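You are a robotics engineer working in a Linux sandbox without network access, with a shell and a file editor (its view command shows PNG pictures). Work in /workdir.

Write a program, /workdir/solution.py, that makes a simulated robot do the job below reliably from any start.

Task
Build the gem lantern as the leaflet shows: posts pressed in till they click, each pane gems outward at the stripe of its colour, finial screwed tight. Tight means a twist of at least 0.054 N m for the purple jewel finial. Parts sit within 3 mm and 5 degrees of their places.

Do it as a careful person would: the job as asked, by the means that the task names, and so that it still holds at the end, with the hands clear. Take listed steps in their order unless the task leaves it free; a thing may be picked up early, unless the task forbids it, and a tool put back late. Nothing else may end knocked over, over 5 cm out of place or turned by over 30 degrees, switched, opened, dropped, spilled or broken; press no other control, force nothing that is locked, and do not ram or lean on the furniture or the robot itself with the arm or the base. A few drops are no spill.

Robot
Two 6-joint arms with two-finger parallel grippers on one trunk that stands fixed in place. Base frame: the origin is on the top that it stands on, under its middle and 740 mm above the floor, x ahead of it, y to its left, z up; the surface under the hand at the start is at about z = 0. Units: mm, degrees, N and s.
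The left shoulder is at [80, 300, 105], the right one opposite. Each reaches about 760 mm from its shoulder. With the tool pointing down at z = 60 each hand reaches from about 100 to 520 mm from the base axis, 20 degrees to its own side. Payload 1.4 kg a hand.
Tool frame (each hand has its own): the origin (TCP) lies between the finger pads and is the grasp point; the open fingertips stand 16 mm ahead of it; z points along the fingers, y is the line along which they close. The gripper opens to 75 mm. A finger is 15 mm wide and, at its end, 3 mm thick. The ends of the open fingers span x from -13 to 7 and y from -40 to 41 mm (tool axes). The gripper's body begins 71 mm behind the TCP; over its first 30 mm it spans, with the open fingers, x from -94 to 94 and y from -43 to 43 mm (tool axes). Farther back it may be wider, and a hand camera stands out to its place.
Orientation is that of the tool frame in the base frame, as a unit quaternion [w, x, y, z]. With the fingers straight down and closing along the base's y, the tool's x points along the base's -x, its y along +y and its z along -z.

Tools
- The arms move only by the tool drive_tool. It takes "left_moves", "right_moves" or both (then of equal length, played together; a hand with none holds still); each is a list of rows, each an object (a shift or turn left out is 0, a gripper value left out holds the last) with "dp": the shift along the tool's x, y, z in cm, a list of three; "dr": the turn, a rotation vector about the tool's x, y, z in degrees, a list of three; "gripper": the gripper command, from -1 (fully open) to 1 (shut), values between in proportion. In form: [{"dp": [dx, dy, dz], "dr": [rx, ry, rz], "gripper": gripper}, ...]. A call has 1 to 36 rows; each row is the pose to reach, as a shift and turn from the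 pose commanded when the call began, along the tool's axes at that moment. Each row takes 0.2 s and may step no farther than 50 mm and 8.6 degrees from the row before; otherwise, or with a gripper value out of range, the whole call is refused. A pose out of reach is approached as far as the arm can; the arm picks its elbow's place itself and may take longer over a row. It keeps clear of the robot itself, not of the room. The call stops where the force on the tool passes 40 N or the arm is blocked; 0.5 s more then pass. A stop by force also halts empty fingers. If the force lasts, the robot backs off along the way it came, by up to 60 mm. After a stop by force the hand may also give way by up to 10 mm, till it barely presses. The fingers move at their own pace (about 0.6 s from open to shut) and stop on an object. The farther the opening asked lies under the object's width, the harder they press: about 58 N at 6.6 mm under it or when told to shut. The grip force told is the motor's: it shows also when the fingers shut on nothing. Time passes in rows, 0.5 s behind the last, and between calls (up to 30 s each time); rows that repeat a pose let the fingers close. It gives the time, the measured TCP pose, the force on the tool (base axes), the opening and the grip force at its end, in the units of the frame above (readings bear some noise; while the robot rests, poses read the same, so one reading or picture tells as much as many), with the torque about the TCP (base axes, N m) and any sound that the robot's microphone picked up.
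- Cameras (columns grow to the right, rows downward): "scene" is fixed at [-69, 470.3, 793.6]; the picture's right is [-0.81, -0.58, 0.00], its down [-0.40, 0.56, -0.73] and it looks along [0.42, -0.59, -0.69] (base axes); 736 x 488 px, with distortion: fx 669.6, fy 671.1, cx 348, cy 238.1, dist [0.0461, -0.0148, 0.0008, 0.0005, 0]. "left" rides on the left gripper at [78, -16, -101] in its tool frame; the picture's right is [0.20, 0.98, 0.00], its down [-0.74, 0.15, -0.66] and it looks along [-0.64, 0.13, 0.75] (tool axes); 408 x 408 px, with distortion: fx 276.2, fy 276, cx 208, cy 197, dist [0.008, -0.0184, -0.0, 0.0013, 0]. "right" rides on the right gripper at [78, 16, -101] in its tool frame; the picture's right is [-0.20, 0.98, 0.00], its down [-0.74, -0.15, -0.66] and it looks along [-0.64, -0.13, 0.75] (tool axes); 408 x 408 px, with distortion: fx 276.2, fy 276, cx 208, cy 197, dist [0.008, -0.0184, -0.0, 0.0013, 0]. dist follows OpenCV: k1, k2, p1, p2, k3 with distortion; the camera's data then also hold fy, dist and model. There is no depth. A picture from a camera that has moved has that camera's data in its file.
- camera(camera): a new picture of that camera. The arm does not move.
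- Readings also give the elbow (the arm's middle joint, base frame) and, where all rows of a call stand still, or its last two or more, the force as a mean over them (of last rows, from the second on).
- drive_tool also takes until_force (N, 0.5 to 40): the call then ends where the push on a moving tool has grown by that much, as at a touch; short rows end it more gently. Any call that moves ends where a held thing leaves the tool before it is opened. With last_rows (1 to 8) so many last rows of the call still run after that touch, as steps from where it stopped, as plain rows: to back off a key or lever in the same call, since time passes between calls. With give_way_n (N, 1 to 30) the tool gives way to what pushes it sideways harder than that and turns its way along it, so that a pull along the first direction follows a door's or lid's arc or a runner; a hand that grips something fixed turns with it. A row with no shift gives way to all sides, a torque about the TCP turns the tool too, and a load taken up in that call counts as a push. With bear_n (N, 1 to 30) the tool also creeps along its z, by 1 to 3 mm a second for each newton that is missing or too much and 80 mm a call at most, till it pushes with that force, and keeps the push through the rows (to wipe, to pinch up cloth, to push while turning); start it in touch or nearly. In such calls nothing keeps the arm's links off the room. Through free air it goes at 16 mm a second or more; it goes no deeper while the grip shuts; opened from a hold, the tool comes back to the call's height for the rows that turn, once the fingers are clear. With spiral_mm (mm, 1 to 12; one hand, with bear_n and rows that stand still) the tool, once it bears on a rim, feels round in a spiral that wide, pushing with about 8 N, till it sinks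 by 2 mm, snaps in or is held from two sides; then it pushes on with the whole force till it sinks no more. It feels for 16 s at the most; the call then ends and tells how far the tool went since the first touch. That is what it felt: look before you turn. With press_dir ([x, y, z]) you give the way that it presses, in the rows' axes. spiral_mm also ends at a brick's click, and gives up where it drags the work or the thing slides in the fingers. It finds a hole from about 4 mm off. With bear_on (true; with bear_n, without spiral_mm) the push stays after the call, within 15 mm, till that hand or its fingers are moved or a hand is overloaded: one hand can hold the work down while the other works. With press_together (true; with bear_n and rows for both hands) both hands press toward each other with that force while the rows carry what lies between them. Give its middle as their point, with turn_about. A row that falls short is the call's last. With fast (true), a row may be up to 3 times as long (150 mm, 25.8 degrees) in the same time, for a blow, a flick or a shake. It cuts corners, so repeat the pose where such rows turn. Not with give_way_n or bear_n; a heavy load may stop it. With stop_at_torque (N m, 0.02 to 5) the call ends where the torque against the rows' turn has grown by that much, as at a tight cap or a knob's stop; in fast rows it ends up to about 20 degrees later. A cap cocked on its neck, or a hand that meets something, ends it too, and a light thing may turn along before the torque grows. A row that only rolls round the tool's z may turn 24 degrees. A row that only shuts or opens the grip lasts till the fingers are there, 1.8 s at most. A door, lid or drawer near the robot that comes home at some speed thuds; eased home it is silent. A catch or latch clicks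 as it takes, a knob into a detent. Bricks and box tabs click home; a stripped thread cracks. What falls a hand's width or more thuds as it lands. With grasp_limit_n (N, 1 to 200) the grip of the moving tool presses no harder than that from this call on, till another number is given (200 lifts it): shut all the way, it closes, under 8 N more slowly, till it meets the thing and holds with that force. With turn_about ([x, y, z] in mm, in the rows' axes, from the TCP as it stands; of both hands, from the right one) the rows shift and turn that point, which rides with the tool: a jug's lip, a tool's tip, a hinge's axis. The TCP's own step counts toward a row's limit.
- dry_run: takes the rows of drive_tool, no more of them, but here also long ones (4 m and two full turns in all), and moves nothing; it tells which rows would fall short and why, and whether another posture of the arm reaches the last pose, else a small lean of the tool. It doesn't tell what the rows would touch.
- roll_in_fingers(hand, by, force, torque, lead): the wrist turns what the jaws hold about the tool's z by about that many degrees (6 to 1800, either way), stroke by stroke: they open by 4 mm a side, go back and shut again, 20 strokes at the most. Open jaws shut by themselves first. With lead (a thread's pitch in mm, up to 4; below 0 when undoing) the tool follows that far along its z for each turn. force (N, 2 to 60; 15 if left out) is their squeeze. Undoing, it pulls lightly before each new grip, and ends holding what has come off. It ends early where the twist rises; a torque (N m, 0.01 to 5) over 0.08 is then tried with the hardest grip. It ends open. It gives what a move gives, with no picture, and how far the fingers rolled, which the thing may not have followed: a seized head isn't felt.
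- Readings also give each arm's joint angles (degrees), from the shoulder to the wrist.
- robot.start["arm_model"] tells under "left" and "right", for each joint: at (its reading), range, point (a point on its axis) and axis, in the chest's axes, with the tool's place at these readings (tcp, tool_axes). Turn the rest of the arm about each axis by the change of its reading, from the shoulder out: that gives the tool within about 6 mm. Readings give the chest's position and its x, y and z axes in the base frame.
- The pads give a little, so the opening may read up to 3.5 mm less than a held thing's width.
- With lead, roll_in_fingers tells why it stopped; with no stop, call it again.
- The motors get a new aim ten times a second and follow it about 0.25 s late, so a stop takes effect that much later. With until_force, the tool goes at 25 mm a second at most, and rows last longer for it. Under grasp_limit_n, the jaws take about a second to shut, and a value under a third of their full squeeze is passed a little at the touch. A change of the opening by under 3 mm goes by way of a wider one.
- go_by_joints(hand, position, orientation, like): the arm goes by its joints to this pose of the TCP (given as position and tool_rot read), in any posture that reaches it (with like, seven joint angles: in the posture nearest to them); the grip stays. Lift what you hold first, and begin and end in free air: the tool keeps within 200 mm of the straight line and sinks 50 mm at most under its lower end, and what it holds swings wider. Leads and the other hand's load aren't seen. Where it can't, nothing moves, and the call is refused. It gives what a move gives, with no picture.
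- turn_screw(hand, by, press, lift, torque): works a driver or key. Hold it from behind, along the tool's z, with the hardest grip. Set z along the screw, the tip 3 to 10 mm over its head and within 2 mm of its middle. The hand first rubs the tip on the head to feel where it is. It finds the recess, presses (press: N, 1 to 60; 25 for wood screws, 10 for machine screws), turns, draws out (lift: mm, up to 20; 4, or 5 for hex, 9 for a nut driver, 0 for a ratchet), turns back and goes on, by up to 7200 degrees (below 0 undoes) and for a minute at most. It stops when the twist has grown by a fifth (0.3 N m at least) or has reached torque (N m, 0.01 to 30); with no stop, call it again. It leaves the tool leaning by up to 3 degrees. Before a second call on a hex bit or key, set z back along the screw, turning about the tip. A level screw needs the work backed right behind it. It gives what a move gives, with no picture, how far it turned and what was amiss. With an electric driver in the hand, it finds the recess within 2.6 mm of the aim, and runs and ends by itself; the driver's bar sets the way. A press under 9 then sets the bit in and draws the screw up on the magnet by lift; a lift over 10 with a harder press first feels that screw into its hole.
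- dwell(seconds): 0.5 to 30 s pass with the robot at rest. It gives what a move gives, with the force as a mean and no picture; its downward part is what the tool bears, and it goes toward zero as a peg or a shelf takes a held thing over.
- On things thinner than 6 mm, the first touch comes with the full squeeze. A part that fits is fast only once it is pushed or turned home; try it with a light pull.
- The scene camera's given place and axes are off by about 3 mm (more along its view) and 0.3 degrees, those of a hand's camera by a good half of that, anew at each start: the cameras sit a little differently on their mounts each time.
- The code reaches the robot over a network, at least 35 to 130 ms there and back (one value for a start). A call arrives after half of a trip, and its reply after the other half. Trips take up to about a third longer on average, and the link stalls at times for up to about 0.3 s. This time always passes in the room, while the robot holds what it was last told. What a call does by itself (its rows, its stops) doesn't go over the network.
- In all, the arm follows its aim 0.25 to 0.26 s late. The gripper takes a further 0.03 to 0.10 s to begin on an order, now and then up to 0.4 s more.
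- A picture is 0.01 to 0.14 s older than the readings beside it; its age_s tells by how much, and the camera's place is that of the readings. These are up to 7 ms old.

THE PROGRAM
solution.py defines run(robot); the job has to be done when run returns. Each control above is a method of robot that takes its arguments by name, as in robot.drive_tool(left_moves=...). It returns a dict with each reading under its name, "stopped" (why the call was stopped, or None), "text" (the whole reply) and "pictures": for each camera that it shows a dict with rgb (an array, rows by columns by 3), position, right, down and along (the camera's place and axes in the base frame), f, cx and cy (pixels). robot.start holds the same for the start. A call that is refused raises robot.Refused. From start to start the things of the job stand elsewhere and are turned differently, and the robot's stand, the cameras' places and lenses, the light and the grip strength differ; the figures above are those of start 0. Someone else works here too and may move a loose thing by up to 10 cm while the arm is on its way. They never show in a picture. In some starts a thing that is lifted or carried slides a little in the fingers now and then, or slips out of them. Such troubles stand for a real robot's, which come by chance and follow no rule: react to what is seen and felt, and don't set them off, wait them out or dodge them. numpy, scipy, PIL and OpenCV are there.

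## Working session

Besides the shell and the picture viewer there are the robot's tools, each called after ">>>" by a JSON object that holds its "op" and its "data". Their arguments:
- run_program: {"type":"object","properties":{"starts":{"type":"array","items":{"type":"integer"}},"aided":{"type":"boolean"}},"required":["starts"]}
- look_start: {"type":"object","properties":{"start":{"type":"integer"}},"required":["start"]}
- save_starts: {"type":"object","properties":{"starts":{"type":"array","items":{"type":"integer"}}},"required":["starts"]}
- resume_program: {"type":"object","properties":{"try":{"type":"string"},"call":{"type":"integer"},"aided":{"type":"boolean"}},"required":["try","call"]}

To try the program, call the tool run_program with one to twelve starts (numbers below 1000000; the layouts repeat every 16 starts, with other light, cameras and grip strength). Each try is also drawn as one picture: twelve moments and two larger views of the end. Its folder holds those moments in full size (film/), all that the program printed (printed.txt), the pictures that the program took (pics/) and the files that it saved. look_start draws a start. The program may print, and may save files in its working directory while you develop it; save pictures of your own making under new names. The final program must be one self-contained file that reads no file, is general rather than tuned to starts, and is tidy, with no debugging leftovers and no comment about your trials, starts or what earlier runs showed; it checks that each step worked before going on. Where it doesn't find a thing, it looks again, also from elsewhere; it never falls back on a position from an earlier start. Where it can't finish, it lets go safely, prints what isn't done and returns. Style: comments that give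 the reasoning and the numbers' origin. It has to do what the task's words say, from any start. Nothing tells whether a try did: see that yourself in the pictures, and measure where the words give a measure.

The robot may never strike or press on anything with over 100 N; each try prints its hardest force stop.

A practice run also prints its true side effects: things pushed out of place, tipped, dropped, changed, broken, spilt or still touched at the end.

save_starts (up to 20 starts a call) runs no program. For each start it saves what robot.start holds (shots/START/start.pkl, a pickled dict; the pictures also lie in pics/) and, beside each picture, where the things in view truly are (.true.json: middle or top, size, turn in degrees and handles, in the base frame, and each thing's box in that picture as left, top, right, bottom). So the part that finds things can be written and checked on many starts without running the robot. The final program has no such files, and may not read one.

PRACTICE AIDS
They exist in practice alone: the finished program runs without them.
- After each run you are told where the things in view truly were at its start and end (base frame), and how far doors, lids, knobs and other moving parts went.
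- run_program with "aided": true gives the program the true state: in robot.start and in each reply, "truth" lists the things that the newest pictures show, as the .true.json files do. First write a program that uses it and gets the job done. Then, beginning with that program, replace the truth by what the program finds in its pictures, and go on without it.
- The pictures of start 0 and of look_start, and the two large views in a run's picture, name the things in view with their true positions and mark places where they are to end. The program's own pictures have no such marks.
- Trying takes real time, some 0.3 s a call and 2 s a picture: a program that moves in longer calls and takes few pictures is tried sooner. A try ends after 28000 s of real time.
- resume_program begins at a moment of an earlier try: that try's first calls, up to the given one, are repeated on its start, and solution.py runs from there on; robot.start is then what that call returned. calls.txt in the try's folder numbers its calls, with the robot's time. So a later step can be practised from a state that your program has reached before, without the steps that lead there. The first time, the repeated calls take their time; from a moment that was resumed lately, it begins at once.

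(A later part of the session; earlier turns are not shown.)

```bash
cd /workdir; cat src/90_screw.py src/20_shapes.py
```

```text
# ---------------------------------------------------------------- screwing the finial down

class Screw:
    """Turns the finial clockwise, stroke by stroke, about the stud.

    No upright hand reaches that high, so the leaning hand goes round the stud as a whole.
    """

    # With a squeeze of 20 N the pads slip at about 0.25 N m, well before the lantern would turn.
    # The twist readings scatter by 0.025 N m, so twice the 0.054 N m that is asked has to show.
    SQUEEZE, TIGHT = 20, 0.11

    def __init__(self, world, arms):
        self.world, self.finial = world, world.finial
        _, hand, self.pitch, self.yaws = max(self.strokes(), key=lambda stroke: stroke[0],
                                             default=(0, None, 0, []))
        if len(self.yaws) < 5:
            raise Stuck("neither hand can turn the finial")
        self.arm = arms[hand]
        arms[OTHER[hand]].park()

    def seat(self):
        return self.world.pose(self.world.roof) @ shift(0, 0, KNOB_TOP)

    def gap(self):
        """How far the finial still stands above the roof's knob."""
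        return at(self.world.pose(self.finial))[2] - at(self.seat())[2]

    def tools(self, yaws, pitch, gap):
        return hold(at(self.seat()) + UP * (JEWEL + gap), np.asarray(yaws), pitch)

    def strokes(self):
        """For each hand and pitch, runs of yaws that are in reach and clear, each with its merit."""
        world = self.world
        for hand, pitch in itertools.product(HANDS, range(0, 61, 5)):
            toward = at(self.seat()) - at(world.links(hand)[0])
            swings = np.arange(105, -106, -ROW_DEGREES)
            yaws = np.degrees(np.arctan2(toward[1], toward[0])) + swings
            low, high = (world.joints_for(hand, self.tools(yaws, pitch, gap)) for gap in (0, THREAD + 4))
            clear = np.minimum(joint_room(low), joint_room(high)) > 3
            if clear.any():
                obstacles = Obstacles(world, hand, [self.finial], other_parked=True)
                clear[clear] = obstacles.hand_gaps(low[clear], GRIPS["finial"].opening).min(1) > 3
            for first, count in itertools.product(range(len(yaws)), range(5, 18, 2)):
                run = slice(first, first + count)
                if clear[run].sum() == count:
                    yield count - pitch / 5 - abs(swings[run].mean()) / 30, hand, pitch, yaws[run]

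    def aims(self, yaws, push=0.0):
        tools = self.tools(yaws, self.pitch, np.clip(self.gap(), 0, THREAD))
        return [self.arm.aim_for(tool, -push * UP, at(self.seat())) for tool in tools]

    def sight(self):
        if (self.world.misses(self.arm.hand, self.finial, 0.4)
                or norm((at(self.world.pose(self.finial)) - at(self.seat()))[:2]) > 4):
            raise Lost(self.finial)

    def take(self):
        self.arm.grip(0, self.SQUEEZE, touching=True, rows=1)

    def go_back(self):
        """Opens the fingers and returns to the stroke's start; notes how far the finial was turned."""
        world, arm = self.world, self.arm
        turned = max(wrap(self.yaws[0] - yaw_of(arm.pose() @ about(1, self.pitch - 180.0))), 0)
        aims = self.aims(np.linspace(self.yaws[0] - turned, self.yaws[0], int(turned / ROW_DEGREES) + 2))
        arm.drive([arm.aim] + arm.rows_to(aims[0], 6) + aims[1:] + aims[-1:] * 2, 36, touching=True)
        arm.relax()
        gap = max(self.gap() - THREAD_PITCH * turned / 360, 0)
        yaw = yaw_of(inv(self.seat()) @ world.pose(self.finial)) - turned
        pose = lifted(self.seat() @ yawed(yaw), gap)
        world.put(self.finial, pose, [0.3, 0.3, 0.5, 0.5, 0.5, 10], world.roof)

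    def stroke(self):
        """One stroke; tells whether it met resistance. A light push keeps the roof from lifting."""
        self.take()
        aims = self.aims(self.yaws, 2.5)
        stopped = self.arm.drive(self.arm.rows_to(aims[0], 6) + aims[1:] + aims[-1:], touching=True,
                                 stop_at_torque=0.13)
        resisted = bool(stopped) or self.twist() > 0.15
        if self.arm.width() < GRIPS["finial"].width - 6:
            raise Lost(self.finial)
        self.go_back()
        return resisted

    def twist(self):
        return self.world.reply[self.arm.hand + "_ft_torque"][2]

    def twists(self, span):
        """Turns on in small steps and yields the twist at each, as a mean of several readings."""
        for aim in self.aims(self.yaws[0] - np.arange(5, span + 1, 5), 2.5 if self.arm.width() < 30 else 0):
            readings = []
            for _ in range(4):
                self.arm.drive(self.arm.rows_to(aim, 6), touching=True)
                readings.append(self.twist())
            yield np.mean(readings)

    def holding_twist(self):
        """The twist that the finial bears, beyond what the same turn reads with open fingers."""
        idle = np.mean(list(self.twists(15)))
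        self.go_back()
        self.take()
        twists = [0.0]
        for twist in self.twists(min(self.yaws[0] - self.yaws[-1], 45)):
            twists.append(twist - idle)
            if min(twists[-2:]) > self.TIGHT:
                break
        self.go_back()
        return min(twists[-2:])

    def run(self):
        """Returns the twist that the finial was seen to bear."""
        world, arm = self.world, self.arm
        arm.travel(arm.reachable(self.tools(self.yaws[0], self.pitch, 36)), GRIPS["finial"].opening)
        try:
            self.sight()
            arm.line(self.tools(self.yaws[0], self.pitch, self.gap()), 10)
            span = self.yaws[0] - self.yaws[-1]
            stalls = 0
            # Twice the strokes that the thread needs, as the pads lose part of each turn.
            for count in range(int(2 * 360 * THREAD / THREAD_PITCH / span)):
                if count % 3 == 0:
                    self.sight()
                stalls = stalls + 1 if self.stroke() else 0
                # While a gap still shows, a single stop is only the friction in the wrist.
                if stalls >= (1 if self.gap() < 1.5 else 3) or (self.gap() < 0.3 and count % 3 == 2):
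                    twist = self.holding_twist()
                    if twist > self.TIGHT:
                        return twist
            raise Stuck("the finial doesn't get tight")
        except Lost:
            self.finial.hint = spot_of(world, self.finial)
            world.forget(self.finial)
            raise
        finally:
            arm.grip(GRIPS["finial"].opening, touching=True)
            arm.relax()
            arm.line(arm.reachable(shift(UP * 36) @ arm.pose()), 10)


# ---------------------------------------------------------------- shapes of the kit and the robot
# Sizes were measured in close pictures, with the plinth's 132 mm top as the ruler.

# Rough colours in full light. Only the direction of a change between two of them is used.
COLOUR = {"black": (52, 50, 48), "hole": (20, 19, 18), "wood": (215, 180, 128),
          "brown": (135, 95, 55), "white": (200, 188, 162), "steel": (120, 116, 106),
          "red": (194, 72, 76), "green": (60, 131, 65), "blue": (50, 82, 160),
          "yellow": (225, 186, 58), "purple": (96, 45, 123), "brass": (140, 98, 42),
          "room": (170, 168, 152), "robot": (40, 40, 40),
          "red gems": (110, 28, 24), "green gems": (50, 88, 36), "blue gems": (48, 60, 105),
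          "yellow gems": (140, 104, 22)}
PAINTS = list(COLOUR)


def log_colour(rgb):
    """Log brightness and two log colour ratios: shade changes only the first of them."""
    mix = np.array([[0.33, 0.34, 0.33], [1.0, -1.0, 0.0], [0.5, 0.5, -1.0]], np.float32)
    return np.log(np.asarray(rgb, np.float32) + 14) @ mix.T


PAINT_TONE = log_colour([COLOUR[paint] for paint in PAINTS])


class Solid:
    """A convex piece of one colour: its face planes and its edges."""

    def __init__(self, corners, paint):
        self.corners = np.asarray(corners, float)
        self.paint = PAINTS.index(paint)
        self.middle = (self.corners.min(0) + self.corners.max(0)) / 2
        self.radius = norm(self.corners - self.middle).max()
        hull = ConvexHull(self.corners)
        self.planes = np.unique(hull.equations.round(5) + 0.0, axis=0)
        self.edges = []
        for face, neighbours in enumerate(hull.neighbors):
            for corner, other in enumerate(neighbours):
                normals = hull.equations[[face, other], :3]
                if face < other and normals[0] @ normals[1] < 0.9999:
                    ends = self.corners[np.delete(hull.simplices[face], corner)]
                    self.edges.append((*ends, *normals))


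def block(x, y, z, paint, pose=np.eye(4)):
    return Solid(carry(pose, list(itertools.product(x, y, z))), paint)


def lathe(sides, profile, paint):
    """A regular polygon swept along z through (half width across the flats, height) pairs."""
    angles = (np.arange(sides) + 0.5) * 2 * np.pi / sides
    ring = np.c_[np.cos(angles), np.sin(angles)] / np.cos(np.pi / sides)
    return Solid([(*(r * corner), z) for r, z in profile for corner in ring], paint)


class Shape:
    """Solids in one frame, with points along their edges to match against pictures."""

    def __init__(self, solids):
        self.solids = solids
        self.corners = np.vstack([solid.corners for solid in solids])
        self.middle = (self.corners.min(0) + self.corners.max(0)) / 2
        self.bulk = solids[0].middle * UP  # the middle of the main piece, for shapes round z
        rows = []
        for number, solid in enumerate(solids):
            for start, end, first, second in solid.edges:
                length = norm(end - start)
                count = int(np.clip(length / 2.5, 1, 40))
                line = len(rows)
                rows += [(*(start + (end - start) * (i + 0.5) / count), *unit(end - start), *first,
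                          *second, length / count, number, line) for i in range(count)]
        rows = np.array(rows)
        self.point, self.along, self.first, self.second = np.split(rows[:, :12], 4, axis=1)
        self.spacing = rows[:, 12]
        self.solid, self.line = rows[:, 13:].T.astype(int)


QUARTERS = [yawed(90 * k) for k in range(4)]
BOARD_TOP, PLINTH_TOP, RACK_TOP, HOLDER_TOP = 9.0, 33.0, 26.0, 31.0
BOARD_X, BOARD_Y = (-95.0, 165.0), (-400.0, 400.0)
WALL_X, WALL_Y = 465.0, -570.0  # the table stands in a corner; 5 mm short of its edges there
SOCKET, POST_HEIGHT, TENON, RECESS_DEPTH = 45.0, 100.0, 12.0, 8.0
PANE_EDGE, PANE_HEIGHT = 39.4, 98.0
# The board's frame has its origin on the table under the plinth's middle; x points to the blue
# stripe and y to the yellow one.
STRIPE_YAW = {"blue": 0, "yellow": 90, "red": 180, "green": -90}
RACK_X, RACK_Y = -50.0, (165.0, 215.0, 265.0, 315.0)
HOLDER_X, HOLDER_Y = 95.3, (310.0, 190.0, -190.0, -310.0)
HOLDERS = [shift(HOLDER_X, y, BOARD_TOP) @ yawed(180) @ about(1, 1.5) for y in HOLDER_Y]


def board_shape():
    """The board with the posts' rack and the two slotted blocks of each pane's holder."""
    solids = [block(BOARD_X, BOARD_Y, (0, BOARD_TOP), "wood"),
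              block((RACK_X - 16, RACK_X + 16), (145.5, 334.5), (BOARD_TOP, RACK_TOP), "brown")]
    for y, side in itertools.product(HOLDER_Y, (-1, 1)):
        solids.append(block((HOLDER_X - 11.7, HOLDER_X + 11.7), (y + 30.5 * side, y + 44.5 * side),
                            (BOARD_TOP, HOLDER_TOP), "brown"))
    return Shape(solids)


def plinth_shape():
    """Origin at the middle of the top. Stripes and sockets are drawn as thin layers."""
    solids = [block((-66, 66), (-66, 66), (BOARD_TOP - PLINTH_TOP, 0), "black")]
    for colour, yaw in STRIPE_YAW.items():
        solids.append(block((50.2, 63.7), (-30.1, 30.1), (-1, 0.1), colour, yawed(yaw)))
        solids.append(block((39.5, 50.5), (39.5, 50.5), (-1, 0.1), "hole", yawed(yaw)))
    return Shape(solids)


def post_shape():
    """Origin at the shoulder. Four ribs form the grooves, which open into funnels at the top."""
    rib = [(x, y, z) for *span, z in ((2.2, 9, 0), (2.2, 9, 95.2), (4.1, 7.85, POST_HEIGHT))
           for x in span for y in span]
    return Shape([Solid(carry(quarter, rib), "black") for quarter in QUARTERS]
                 + [lathe(4, [(4.6, 0), (4.6, POST_HEIGHT)], "black"),
                    lathe(4, [(4.9, -TENON), (4.9, 0)], "black")])


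def pane_shape(colour):
    """Origin at the middle of the lower edge; the gems face +x."""
    return Shape([block((-1.5, 1.5), (-PANE_EDGE, PANE_EDGE), (0, PANE_HEIGHT), "white"),
                  block((1.4, 1.7), (-30, 30), (2.3, 95), colour + " gems")])


BOARD = board_shape()
PLINTH = plinth_shape()
POST = post_shape()
CANDLE = Shape([lathe(24, [(19, 0), (19, 36)], "white"),
                lathe(12, [(2, 37), (4, 42), (4, 46), (0.8, 57)], "brass")])
# The roof's underside is a tray whose chamfered rim leads it onto the posts from 3 mm off.
TRAY_DEPTH, KNOB_TOP, STUD, THREAD, THREAD_PITCH = 8.0, 54.0, 8.0, 6.0, 1.0
ROOF = Shape([lathe(4, [(60, 0), (60, 11.1), (16, 34)], "black"),
              lathe(4, [(14, 34), (14, KNOB_TOP)], "black"),
              lathe(8, [(3, KNOB_TOP), (3, KNOB_TOP + STUD - 1), (2, KNOB_TOP + STUD)], "steel")])
FINIAL = Shape([lathe(8, [(8.5, 9), (12, 14), (12, 24.3), (5.3, 32)], "purple"),
                lathe(16, [(8.5, 0), (8.5, 9)], "brass")])
# An A3 card that leans back by 27 degrees; origin at the middle of its lower edge.
LEAFLET = Shape([block((0, 3), (-211, 211), (-2, 297), "white", about(1, 27.0))])


def finger_corners(side):
    """A finger with its pad at y = 0: a wedge that widens and thickens toward the hand."""
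    sections = ((16, -7, 3), (-14, -32, 7), (-52, -66, 23), (-71, -94, 23))
    return np.array([(x, side * y, z) for z, back, thick in sections
                     for x in (back, 7) for y in (0, thick)], float)


def padded(corners, margin):
    return Solid([corner + margin * step for corner in np.asarray(corners, float)
                  for step in np.vstack([np.eye(3), -np.eye(3)])], "robot")


def box_corners(x, y, z):
    return np.array(list(itertools.product(x, y, z)), float)


# What the robot hides in a picture, with a margin for how well its place is known.
FINGER_MASK = {side: Shape([padded(finger_corners(side)[:12], 3)]) for side in (-1, 1)}
PALM_MASK = Shape([padded(box_corners((-94, 7), (-62, 62), (-100, -55)), 4)])
WRIST_MASK = Shape([padded(box_corners((-80, -10), (-35, 35), (-200, -100)), 10),
                    padded(box_corners((-15, 105), (-30, 30), (-130, -92)), 10)])
LINK_MASKS = [Shape([padded(box_corners((-50, 50), (-45, 45), z), 15)])
              for z in ((-105, 30), (-20, UPPER_ARM + 20), (-30, FOREARM + 20), (-30, 100))]
# In the base frame: the pole between the arms with its foot, and the plates under the arms.
STAND = Shape([lathe(8, [(60, 0), (60, 75)], "robot"),
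               block((-25, 30), (-22, 22), (0, 500), "robot", about(1, -16.0)),
               *(block((15, 105), (190 * side, 410 * side), (0, 8), "robot") for side in (-1, 1))])
```

```bash
cd /workdir; for s in 401 402 403 405; do echo == $s; grep -n '^!' runs/059_start$s/out.txt | head -30; done; for s in 410 408 1031 413; do echo == $s; grep -n '^!' runs/059_start$s/out.txt | head -30; done
```

```text
== 401
960:! TESTDROP finial 0.2 [  45.9 -292.9   77.8] r[ 3.7 -1.7 13.3]
966:! Lost the finial; looking for it
1027:! TESTDROP finial 0.55 [ 58.4 -94.3 166.1] r[ 5.5 -0.1  4.8]
1033:! Lost the finial; looking for it
1110:! Lost the finial; looking for it
1164:! TESTDROP finial 0.67 [  2.  -23.6 252.2] r[ 12.9  15.5 -38.1]
1170:! Lost the finial; looking for it
1670:! The finial is nowhere to be seen
2161:! The finial is nowhere to be seen
2663:! The finial is nowhere to be seen
3136:! The finial is nowhere to be seen
3137:! Gave up: the finial is nowhere to be seen
3139:! Not done: finial
== 402
956:! TESTDROP finial 0.27 [  42.8 -248.4   92.3] r[  5.3  -1.5 -21.8]
962:! Lost the finial; looking for it
1024:! TESTDROP finial 0.42 [  16.2 -125.1  138.7] r[ 46.7   3.5 -40. ]
1030:! Lost the finial; looking for it
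1064:! Neither hand can take the finial to its place
1073:! Neither hand can take the finial to its place
1082:! Neither hand can take the finial to its place
1091:! Neither hand can take the finial to its place
1092:! Gave up: neither hand can take the finial to its place
1094:! Not done: finial
== 403
1077:! TESTDROP finial 0.5 [  24.  -309.9   56. ] r[-55.4  14.2 167.5]
1083:! Lost the finial; looking for it
1137:! TESTDROP finial 0.68 [-25.8  97.3 260.2] r[ 40.4 -38.8   7.6]
1144:! Lost the finial; looking for it
1196:! TESTDROP finial 0.61 [ 30.3  55.9 190.9] r[-15.6  40.7  55.5]
1202:! Lost the finial; looking for it
1228:! Neither hand can take the finial to its place
1238:! Neither hand can take the finial to its place
1248:! Neither hand can take the finial to its place
1258:! Neither hand can take the finial to its place
1259:! Gave up: neither hand can take the finial to its place
1261:! Not done: finial
== 405
917:! TESTDROP finial 0.65 [  72.4 -127.   181.9] r[ 1.1  0.4 29.3]
923:! Lost the finial; looking for it
982:! TESTDROP finial 0.52 [ 46.1 -68.2 193.6] r[  2.1  -0.2 -39.9]
989:! Lost the finial; looking for it
1040:! TESTDROP finial 0.64 [ 31.9 -65.8 179.8] r[ 8.4 22.2 59.6]
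1046:! Lost the finial; looking for it
1077:! Neither hand can take the finial to its place
1091:! Neither hand can take the finial to its place
1105:! Neither hand can take the finial to its place
1119:! Neither hand can take the finial to its place
1120:! Gave up: neither hand can take the finial to its place
1122:! Not done: finial
== 410
1205:! The red pane doesn't go in
1718:! The red pane doesn't go in
2065:! TESTDROP finial 0.57 [  29.6 -283.2   52.8] r[-56.4  10.1 169.1]
2071:! Lost the finial; looking for it
2127:! TESTDROP finial 0.69 [ 81.3 116.9 168.5] r[-55.2   7.4 154.5]
2133:! Lost the finial; looking for it
2187:! TESTDROP finial 0.65 [  13.2 -127.1  186.1] r[ -35.2  -45.2 -155.4]
2193:! Lost the finial; looking for it
2490:! The finial bears a twist of 0.19 N m
2501:! Done: the lantern is built
== 408
942:! TESTDROP finial 0.7 [ 26.6 -99.2 184.1] r[ 7.1  1.1 19.1]
948:! Lost the finial; looking for it
980:! The right hand finds no clear way
1009:! TESTDROP finial 0.28 [ -68.6 -106.8  299. ] r[ 34.   -3.9 -33.8]
1015:! Lost the finial; looking for it
1073:! TESTDROP finial 0.2 [  81.5 -102.4  207.6] r[ -52.4   -4.9 -167.4]
1079:! Lost the finial; looking for it
1548:! The finial bears a twist of 0.20 N m
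1559:! Done: the lantern is built
== 1031
952:! TESTDROP finial 0.26 [  55.1 -262.5   90.4] r[ 4.1 -1.4 24.1]
958:! Lost the finial; looking for it
1016:! TESTDROP finial 0.31 [  72.4 -188.3  111.4] r[ 1.3 -1.3 28.7]
1022:! Lost the finial; looking for it
1071:! Lost the finial; looking for it
1127:! TESTDROP finial 0.41 [  21.8 -131.9  124.9] r[ 7.2 -0.4 17.8]
1134:! Lost the finial; looking for it
1519:! The finial bears a twist of 0.21 N m
1530:! Done: the lantern is built
== 413
982:! TESTDROP finial 0.25 [  69.1 -353.6   80.2] r[ 2.3 -0.7 20.2]
988:! Lost the finial; looking for it
1046:! TESTDROP finial 0.62 [  69.8 -101.2  182.7] r[ 4.1  2.3 16.5]
1052:! Lost the finial; looking for it
1105:! Lost the finial; looking for it
1160:! TESTDROP finial 0.39 [ -78.7 -208.3  302.1] r[ 56.2  10.9 -77.2]
1166:! Lost the finial; looking for it
1537:! The finial bears a twist of 0.16 N m
1547:! Done: the lantern is built
```

```bash
cd /workdir; cat src/75_scout.py
```

```text
class Scout:
    """Looks: gets its bearings, finds the parts and measures them from close by."""

    def __init__(self, world, arms):
        self.world, self.arms = world, arms
        self.close_views = []  # those taken since a search began

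    def viewpoint(self, hand, points, distance, swing, ignore=None):
        """The cost and the joint angles of a hand's best view of some points.

        The tool points at the first from about this distance, `swing` degrees round from the
        arm's side.
        """
        world = self.world
        toward = points[0] - at(world.links(hand)[0])
        yaws, pitches, extra = grid(np.arange(-90, 91, 15), np.arange(-30, 61, 10), (0, 40, 90, 150))
        poses = hold(points[0], np.degrees(np.arctan2(toward[1], toward[0])) + yaws, pitches)
        at(poses)[:] -= (distance + extra)[:, None] * poses[:, :3, 2]
        joints = world.joints_for(hand, poses)
        cost = np.abs(yaws - swing) / 30 + np.abs(pitches) / 25 + extra / 30
        # Parts that are not found yet stand up to 75 mm high.
        usable = np.flatnonzero((joint_room(joints) > 4) & (at(poses)[:, 2] > 100))
        if len(usable):
            gaps = Obstacles(world, hand, other_parked=True).hand_gaps(joints[usable], FULL_OPEN)
            usable = usable[gaps.min(1) > min(distance / 4, 39)]
        if not len(usable):
            return np.inf, None
        others = [(part.shape, world.pose(part)) for part in world.known() if part is not ignore]
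        for point in points:
            cost[usable] += 3 * (cast(others, point, at(poses[usable] @ world.mount[hand]) - point)[0] < 1)
        best = usable[cost[usable].argmin()]
        return cost[best], joints[best]

    def look_at(self, points, distance, swing=0, ignore=None, hands=HANDS):
        """A picture by the hand that gets the best view, or None if neither gets one."""
        options = {hand: self.viewpoint(hand, points, distance, swing, ignore) for hand in hands}
        ways = {hand: norm(points[0] - at(self.world.tool(hand))) for hand in hands}
        for hand in sorted(hands, key=lambda hand: options[hand][0] + ways[hand] / 400):
            if options[hand][1] is not None:
                self.arms[OTHER[hand]].park()
                path = self.arms[hand].route(options[hand][1], FULL_OPEN)
                if path is not None:
                    self.arms[hand].follow(path, FULL_OPEN)
                    return self.world.look(hand)
        return None

    def close_ups(self, part, pose):
        """Pictures from two or three sides of a place where a part may be."""
        points = [carry(pose, part.shape.middle), carry(pose, [0, 0, 3])]
        for swing in (-45, 45, 0):
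            picture = self.look_at(points, 90, swing, part)
            if picture:
                self.close_views.append(self.world.view(picture, without=part))
                yield picture

    def sweep(self):
        """Pictures of the whole table, with the raised arms swung to ever other sides."""
        for heading in (ASIDE, 35, -75):
            for arm in self.arms.values():
                arm.park(heading)
            yield self.world.snap("scene")

    def survey(self, near):
        """Pictures by the hands, near places first, until each place on the table has shown twice.

        Once is not enough, as the pale candle differs little from the table.
        """
        world = self.world
        feet = at(np.array([world.pose(world.stand), *(world.links(hand)[0] for hand in HANDS)]))
        places = np.stack(grid(np.arange(feet[0, 0], BOARD_X[1] + 40, 40), range(-520, 401, 40), [40]), 1)
        places = places[norm((places[:, None] - feet)[..., :2]).min(1) > 95]  # not under the robot
        looks = np.zeros(len(places))
        while looks.min() < 2:
            k = np.where(looks < 2, norm(places - near) + 150 * looks, np.inf).argmin()
            picture = self.look_at([places[k]], 200, 45 if looks[k] else -45)
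            aimed_at = norm(places - places[k]) < 60  # these count even if hidden, so that it ends
            looks += aimed_at
            if picture:
                view = world.view(picture)
                steep = unit(at(view.camera) - places)[:, 2] > 0.6  # a flat view smears the patches
                looks += ~aimed_at & steep & shown(view, places, 25)
                yield picture

    def lookouts(self):
        """A picture of the table by each hand, from high enough to be safe wherever the board is."""
        for hand, arm in self.arms.items():
            arm.follow(joint_path([TUCKED, LOOKOUT])[0])
            yield self.world.snap(hand)
            arm.follow(joint_path([LOOKOUT, TUCKED])[0])

    def get_bearings(self):
        """Finds the board and what stands on it, and learns the errors of both arms there."""
        world = self.world
        self.expect_kit()
        found = self.find_board(Picture("scene", world.robot.start["pictures"]["scene"]))
        for hand, arm in self.arms.items():
            start = world.joints[hand]
            arm.follow(joint_path([start, raised(start, 20), TUCKED])[0], FULL_OPEN)
        if not found:
            # The hands look first: no arm may swing aside before the side wall's place is known.
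            found = any(map(self.find_board, self.lookouts()))
            world.plinth_hidden = not any(map(self.find_board, self.sweep()))
            if world.plinth_hidden and not found:
                raise Stuck("the plinth is nowhere to be seen on its board")
        self.check_plinth()
        world.plinth.built = True
        # Until it is seen, the leaflet is taken to stand as near behind the board as it can.
        world.put(world.leaflet, shift(BOARD_X[1] + 20, 0, 0), np.zeros(6))
        views = [view for hand in HANDS for view in self.calibrate(hand)]
        hues = unit([sum(face_hue(view, pose) for view in views) for pose in HOLDERS])
        self.fill_holders(max(itertools.permutations(STRIPE_YAW), key=lambda colours: np.sum(
            hues * unit([PAINT_TONE[PAINTS.index(colour + " gems"), 1:] for colour in colours]))))
        self.find_leaflet()

    def expect_kit(self):
        """Expects the parts for which the board has places; each is looked at before it is taken."""
        world = self.world
        world.put(world.plinth, shift(0, 0, PLINTH_TOP), [0.3, 0.3, 0, 0, 0, 0.1])
        for post, y in zip(world.posts, RACK_Y):
            world.put(post, shift(RACK_X, y, RACK_TOP), [0.7, 0.7, 0.1, 0.3, 0.3, 1.5])
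        self.fill_holders(STRIPE_YAW)

    def fill_holders(self, colours):
        for colour, pose in zip(colours, HOLDERS):
            self.world.put(self.world.panes[colour], pose, [1, 1, 0.1, 0.1, 1.5, 0.7])

    def find_board(self, picture):
        """Tells whether a picture shows the plinth on its board, and places the robot by them."""
        world = self.world
        rough, before = plinth_in(picture, world.camera(picture)), world.belief()
        if rough is None:
            return False
        stand = world.pose(world.plinth) @ inv(rough) @ world.pose(world.stand)
        world.put(world.stand, stand, [20, 20, 0, 0, 0, 3])
        if all((world.measure(picture, part) or 0) > 0.65 for part in (world.plinth, None)):
            return True
        world.return_to(before)
        return False

    def calibrate(self, hand):
        """Views of the plinth from several sides, and of the panes, teach the world an arm's errors.

        If the plinth was moved meanwhile, they have taught it wrong ones.
        """
        world = self.world
        panes = np.array([HOLDER_X, SIDE[hand] * 250, 60])
        for _ in range(3):
            before, middle, views = world.belief(), at(world.pose(world.plinth)), []
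            for point, distance, swing in ((middle, 220, 0), (middle, 150, 50), (middle, 130, -50),
                                           (panes, 170, 0)):
                picture = self.look_at([point], distance, swing, world.plinth, [hand])
                views += [world.view(picture)] if picture else []
            self.arms[hand].park()
            views.append(world.view(world.look("scene")))
            if not world.plinth_gone and norm(at(world.pose(world.plinth)) - middle) < 3:
                return views
            world.return_to(before)
            self.check_plinth()
        raise Stuck(f"the {hand} hand's pictures don't agree with the scene's")

    def find_leaflet(self):
        """The leaflet stands somewhere behind the board, within reach of the wrists."""
        best = Fit(DOUBTFUL, 0, self.world.pose(self.world.leaflet), None)
        self.world.forget(self.world.leaflet)
        for picture in self.sweep():
            view = self.world.view(picture)
            best = ranked([best, *(fit(view, LEAFLET, shift(x, y, 0), spread_of(15, 20, 0, 0, 0, 5))
                                   for x, y in zip(*grid((200, 255), range(-150, 151, 50))))])[0]
            if best.share > 0.65:
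                break
        self.world.put(self.world.leaflet, best.pose, np.zeros(6))

    def check_plinth(self):
        """Makes sure where the plinth is; whatever stands on it goes along. Returns the picture."""
        world = self.world
        picture = world.look("scene")
        if not world.plinth_gone:
            return picture
        last = world.pose(world.plinth)
        for picture in self.survey(at(last)) if world.plinth_hidden else self.sweep():
            before, tries = world.belief(), []
            for x, y, yaw in zip(*grid(range(-100, 101, 25), range(-100, 101, 25), (0, -25, 25))):
                if np.hypot(x, y) < 115:
                    world.put(world.plinth, shift(x, y, 0) @ last @ yawed(yaw), [10, 10, 1, 1, 1, 10])
                    tries.append((world.measure(picture, world.plinth) or 0, world.pose(world.plinth)))
                    world.return_to(before)
            share, pose = max(tries, key=lambda one: one[0])
            if share > 0.75:
                world.put(world.plinth, pose, [1.5, 1.5, 1, 1, 1, 1])
                world.plinth_gone = False
                return world.look("scene")
        raise Stuck("the plinth is nowhere to be seen")

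    def check_loose_parts(self, needed):
        """Makes sure where the parts are that lie about: somebody may have moved one."""
        world = self.world
        picture = self.check_plinth()
        loose = [part for part in (world.roof, world.candle, world.finial)
                 if not part.built and not part.base]
        for part in loose:
            if part in world.known():
                share = world.track(picture, part)
                if share is not None and share < 0.4:
                    part.hint = spot_of(world, part)
                    world.forget(part)
        for part in dict.fromkeys([*loose, needed]):
            if part not in world.known():
                self.find(part)
                part.hint = None

    def sightings(self, part, near):
        """Sightings in the scene's pictures, then in those of the hands."""
        yield from sightings_in(map(self.world.view, self.sweep()), part)
        # A part that was moved by up to 10 cm mostly shows in the close-ups of its old place.
        yield from sightings_in(list(self.close_views), part)
        yield from sightings_in(map(self.world.view, self.survey(near)), part)

    def find(self, part):
        """Searches for a part, at its hint first. Each place is examined twice at the most."""
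        near, self.close_views = np.zeros(3), []
        if part.hint:
            pose = self.world.place(part.hint)
            part.confirmed = self.confirm(part, pose, part.hint.base)
            if part.confirmed:
                return
            near = at(pose)
        tried = []
        for sighting in self.sightings(part, near):
            place = carry(sighting.pose, part.shape.bulk)
            if sum(norm(place - old) < 25 for old in tried) < 1 + (sighting.merit > CLEAR):
                tried.append(place)
                if self.examine(part, sighting.pose):
                    return
        raise Stuck(f"the {part.name} is nowhere to be seen")

    def confirm(self, part, pose, base):
        """Tells whether a part is at about a pose after all, and believes so if it is."""
        world = self.world
        world.put(part, pose, [2, 2, 2, 2, 2, 5], base)
        shares = []
        for picture in self.close_ups(part, pose):
            shares += filter(None, [world.track(picture, part)])
            if len(shares) == 2 or min(shares, default=1) < 0.45:
                break
        if shares and np.mean(shares) > 0.66:
            return True
        world.forget(part)
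        return False

    def examine(self, part, rough):
        """Works out from close by whether a part is there and how it lies; believes so if it is.

        A fit counts once another view bears it out. That one may show only half of the edges, as
        glossy faces take on the colour of what they mirror.
        """
        world = self.world
        place, fits = carry(rough, part.shape.bulk), []
        for picture in self.close_ups(part, rough):
            view = world.view(picture)
            pairs = [(old, refit(view, part.shape, old)) for old in fits[:12]]
            if pairs:
                old, new = max(pairs, key=lambda pair: pair[0].merit + pair[1].merit)
                if old.merit + new.merit > 2 * CLEAR and all(
                        one.merit > DOUBTFUL and one.share > 0.5 for one in (old, new)):
                    world.put(part, new.pose, [1.5, 1.5, 1, 2, 2, 4])
                    return True
            patches = [patch for patch in patches_in(view, part) if 8 < norm((patch - place)[:2]) < 40]
            for patch in (place, *patches[:1]):
                fits = ranked(fits + fits_at(view, part, patch))
        return False
```

```bash
cd /workdir; sed -n 1150,1215p runs/059_start401/out.txt | cut -c1-260
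```

```text
       plinth 0.58 [-0.9  0.6 33. ] r[ 0.  0. -0.] sd[0.1 0.1 0.  0.  0.  0.1] dcam [-0.5 -3.1  1.1] 
       plinth 0.59 [-1.3  1.5 33. ] r[0.  0.  0.1] sd[1.  1.1 0.  0.  0.  1. ] dcam [-0.3 -2.6  1.2] 
       plinth 0.75 [-8.7 12.  33. ] r[0.  0.  1.8] sd[1.8 2.5 0.  0.  0.  2.1] dcam [0.5 0.5 1.2] 
       board 0.90  dcam [-2.9 -1.5 -1.3] 
       finial 0.79 [ 60.  -92.3   9.1] r[ 0.1  3.9 14.4] sd[0.1 0.2 0.1 0.3 0.3 0.3] dcam [ 1.1  0.4 -0.4] 
       finial 0.84 [ 59.7 -91.4   9.9] r[-0.4  2.2 15. ] sd[0.4 0.5 0.2 0.6 0.5 0.6] dcam [0. 0. 0.] 
       finial 0.85 [ 59.6 -91.4   9.9] r[-0.3  1.8 15. ] sd[0.5 0.6 0.2 0.7 0.5 0.6] dcam [0. 0. 0.] 
411 R pick>settle>line 3  t781 [ 364.5 -300.9   34.3] F [ 0.6 -0.8 -0.2] tz 0.03 w 41.7 g0  
412 R pick>settle>line 3  t782 [ 365.9 -301.9   34. ] F [-1.8  0.7  0.1] tz 0.02 w 41.7 g0  
413 R pick>grip 6 grasp_limit_n=20 t785 [ 365.6 -301.4   34. ] F [-0.3  0.1 -0.1] tz 0.01 w 25.1 g17  
414 R lift>bring 10  t787 [ 365.9 -300.9   61. ] F [ 0.2  0.  -1.4] tz 0.02 w 25.1 g17  
   TRUE purple jewel finial [ 60. -90.  52.] 125.0 0
415 R seat_finial>hover>travel>follow 18  t794 [ 312.3 -222.2  276.9] F [ 0.6 -0.1  0.6] tz 0.05 w 25.1 g17  
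   TRUE purple jewel finial [  6. -21. 266.] 74.0 17
! TESTDROP finial 0.67 [  2.  -23.6 252.2] r[ 12.9  15.5 -38.1]
416 R seat_finial>hover>travel>grip 3  t795 [ 312.2 -222.1  276.9] F [-0.2 -0.1 -0.5] tz -0.01 w 39.0 g0  heard: thud
   TRUE purple jewel finial [ 20. -24.  46.] -8.0 90
417 R seat_finial>hover>travel>grip 6  t799 [ 312.4 -222.5  276.9] F [-0.1  0.  -0.3] tz -0.01 w 0.0 g0  
418 R back_off>grip 3  t801 [ 312.4 -222.5  276.9] F [-0.3 -0.1  0. ] tz 0.02 w 42.2 g0  
419 R back_off>line 3  t802 [ 312.4 -222.5  276.9] F [-0.3  0.2  0. ] tz 0.01 w 42.2 g0  
! Lost the finial; looking for it
420 PIC scene check_loose_parts>check_plinth>look
       plinth 0.79 [-8.4  4.6 33. ] r[ 0.  0. -2.] sd[0.9 0.7 0.  0.  0.  0.9] dcam [-0.   0.2 -0. ] 
       plinth 0.79 [-8.1  4.3 33. ] r[ 0.  0. -2.] sd[1.1 0.7 0.  0.  0.  0.9] dcam [-0.   0.1 -0. ] 
       plinth 1.00 [-0.6  3.9 33. ] r[ 0.   0.  -1.1] sd[1.1 0.7 0.  0.  0.  0.9] dcam [-0.  0.  0.] 
       board 0.92  dcam [-0.3 -0.4  0.2] 
421 R check_loose_parts>find>confirm>close_ups>look_at>follow 7  t804 [ 263.7 -216.1  281. ] F [-0.2 -0.2 -0.4] tz -0.03 w 75.0 g0  
422 PIC right check_loose_parts>find>confirm>close_ups>look_at>look
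       board 0.97  dcam [-1.1 -0.6  0.5] 
       roof 0.22 [ -1.1   5.7 125.5] r[ -0.2   0.1 178.8] sd[0.5 0.4 1.2 1.2 1.2 0.4] dcam [0. 0. 0.] 
       roof 0.40 [ -1.1   5.7 125.5] r[ -0.2   0.1 178.8] sd[1.3 1.3 1.7 1.7 1.7 1.3] dcam [0. 0. 0.] 
       roof 0.38 [ -1.1   5.7 125.5] r[ -0.2   0.1 178.8] sd[6.  6.  1.9 2.3 2.3 8. ] dcam [0. 0. 0.] 
       finial 0.10 [ -1.3   5.8 179.5] r[-0.2  0.1 -1.2] sd[2. 2. 2. 2. 2. 5.] dcam [0. 0. 0.] 
       finial 0.10 [ -1.3   5.8 179.5] r[-0.2  0.1 -1.2] sd[2.3 2.3 2.3 2.3 2.3 5.1] dcam [0. 0. 0.] 
       finial 0.16 [ -1.3   5.8 179.5] r[-0.2  0.1 -1.2] sd[6.3 6.3 2.5 2.8 2.8 9.4] dcam [0. 0. 0.] 
423 R check_loose_parts>find>sightings>sightings_in>sweep>park>travel>follow 13  t808 [ 222.2 -393.3  321.9] F [-0.1  0.2 -0.5] tz -0.02 w 75.0 g0  
424 PIC scene check_loose_parts>find>sightings>sightings_in>sweep
     fits finial [ 25.4 -18.   25. ] [(0.0, 0, 0), (0.0, 0, 0), (0.0, 0, 180)]
425 R check_loose_parts>find>sightings>sightings_in>sweep>park>travel>follow 14  t812 [ 213.2 -192.2  324.1] F [ 0.3 -0.5 -0.1] tz 0.02 w 75.0 g0  
426 L check_loose_parts>find>sightings>sightings_in>sweep>park>travel>follow 14  t815 [213.4 191.7 322.4] F [-0.1  0.1 -1.3] tz -0.01 w 16.2 g0  
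427 PIC scene check_loose_parts>find>sightings>sightings_in>sweep
     fits finial [ 25.4 -21.   25. ] [(0.0, 0, 0), (0.0, 0, 0), (0.0, 0, 180)]
428 R check_loose_parts>find>sightings>sightings_in>sweep>park>travel>follow 20  t820 [ 110.8 -481.9  323.5] F [ 0.5  0.3 -0.9] tz -0.04 w 75.0 g0  
429 L check_loose_parts>find>sightings>sightings_in>sweep>park>travel>follow 20  t825 [109.  481.9 323.1] F [-0.1  0.1 -0.8] tz -0.02 w 16.2 g0  
430 PIC scene check_loose_parts>find>sightings>sightings_in>sweep
     fits finial [ 25.4 -18.   25. ] [(0.0, 0, 0), (0.0, 0, 0), (0.0, 0, 180)]
431 L check_loose_parts>find>sightings>sightings_in>survey>look_at>park>travel>follow 12  t828 [222.9 394.8 322.6] F [ 0.8 -0.5 -0.5] tz -0.01 w 16.2 g0  
432 R check_loose_parts>find>sightings>sightings_in>survey>look_at>follow 21  t833 [ 184.7 -211.8  202.3] F [ 0.5 -0.9 -0.2] tz 0.00 w 75.0 g0  
433 PIC right check_loose_parts>find>sightings>sightings_in>survey>look_at>look
       plinth 0.95 [-0.9  3.4 33. ] r[ 0.   0.  -0.6] sd[0.5 0.4 0.  0.  0.  0.3] dcam [ 0.3 -0.2  0.2] 
       board 0.93  dcam [0.1 0.4 0.3] 
       roof 0.22 [ -0.2   5.8 125.5] r[ -0.2   0.1 178.9] sd[0.5 0.4 1.2 1.2 1.2 0.4] dcam [0. 0. 0.] 
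       roof 0.24 [ -0.2   5.8 125.5] r[ -0.2   0.1 178.9] sd[1.3 1.3 1.7 1.7 1.7 1.3] dcam [0. 0. 0.] 
       roof 0.30 [ -0.2   5.8 125.5] r[ -0.2   0.1 178.9] sd[6.  6.  1.9 2.3 2.3 8. ] dcam [0. 0. 0.] 
434 R check_loose_parts>find>sightings>sightings_in>survey>look_at>park>travel>follow 17  t838 [ 221.2 -396.1  322.8] F [-0.2 -0.1  0.4] tz 0.01 w 75.0 g0  
435 L check_loose_parts>find>sightings>sightings_in>survey>look_at>follow 24  t843 [265.8 -44.2 171.6] F [-1.   0.9 -0.1] tz 0.03 w 74.7 g0  
436 PIC left check_loose_parts>find>sightings>sightings_in>survey>look_at>look
       plinth 1.00 [-0.4  3.8 33. ] r[ 0.   0.  -0.4] sd[0.3 0.2 0.  0.  0.  0.2] dcam [ 0.8 -0.7  0.7] 
       board 0.81  dcam [-0.1 -0.   0. ] 
       roof 0.16 [ -1.3   6.1 125.5] r[ -0.3   0.1 179.8] sd[0.5 0.4 1.2 1.2 1.2 0.4] dcam [0. 0. 0.] 
       roof 0.16 [ -1.3   6.1 125.5] r[ -0.3   0.1 179.8] sd[1.3 1.3 1.7 1.7 1.7 1.3] dcam [0. 0. 0.] 
       roof 0.26 [ -1.3   6.1 125.5] r[ -0.3   0.1 179.8] sd[6.  6.  1.9 2.3 2.3 8. ] dcam [0. 0. 0.] 
437 L check_loose_parts>find>sightings>sightings_in>survey>look_at>follow 9  t846 [348.   10.5 195.8] F [-0.1 -0.1  0. ] tz -0.03 w 74.7 g0  
438 PIC left check_loose_parts>find>sightings>sightings_in>survey>look_at>look
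       plinth 0.99 [-1.   3.8 33. ] r[ 0.   0.  -0.1] sd[0.2 0.2 0.  0.  0.  0.1] dcam [-0.2 -0.6  0.4] 
       board 0.95  dcam [-0.1 -0.1  0.1] 
```

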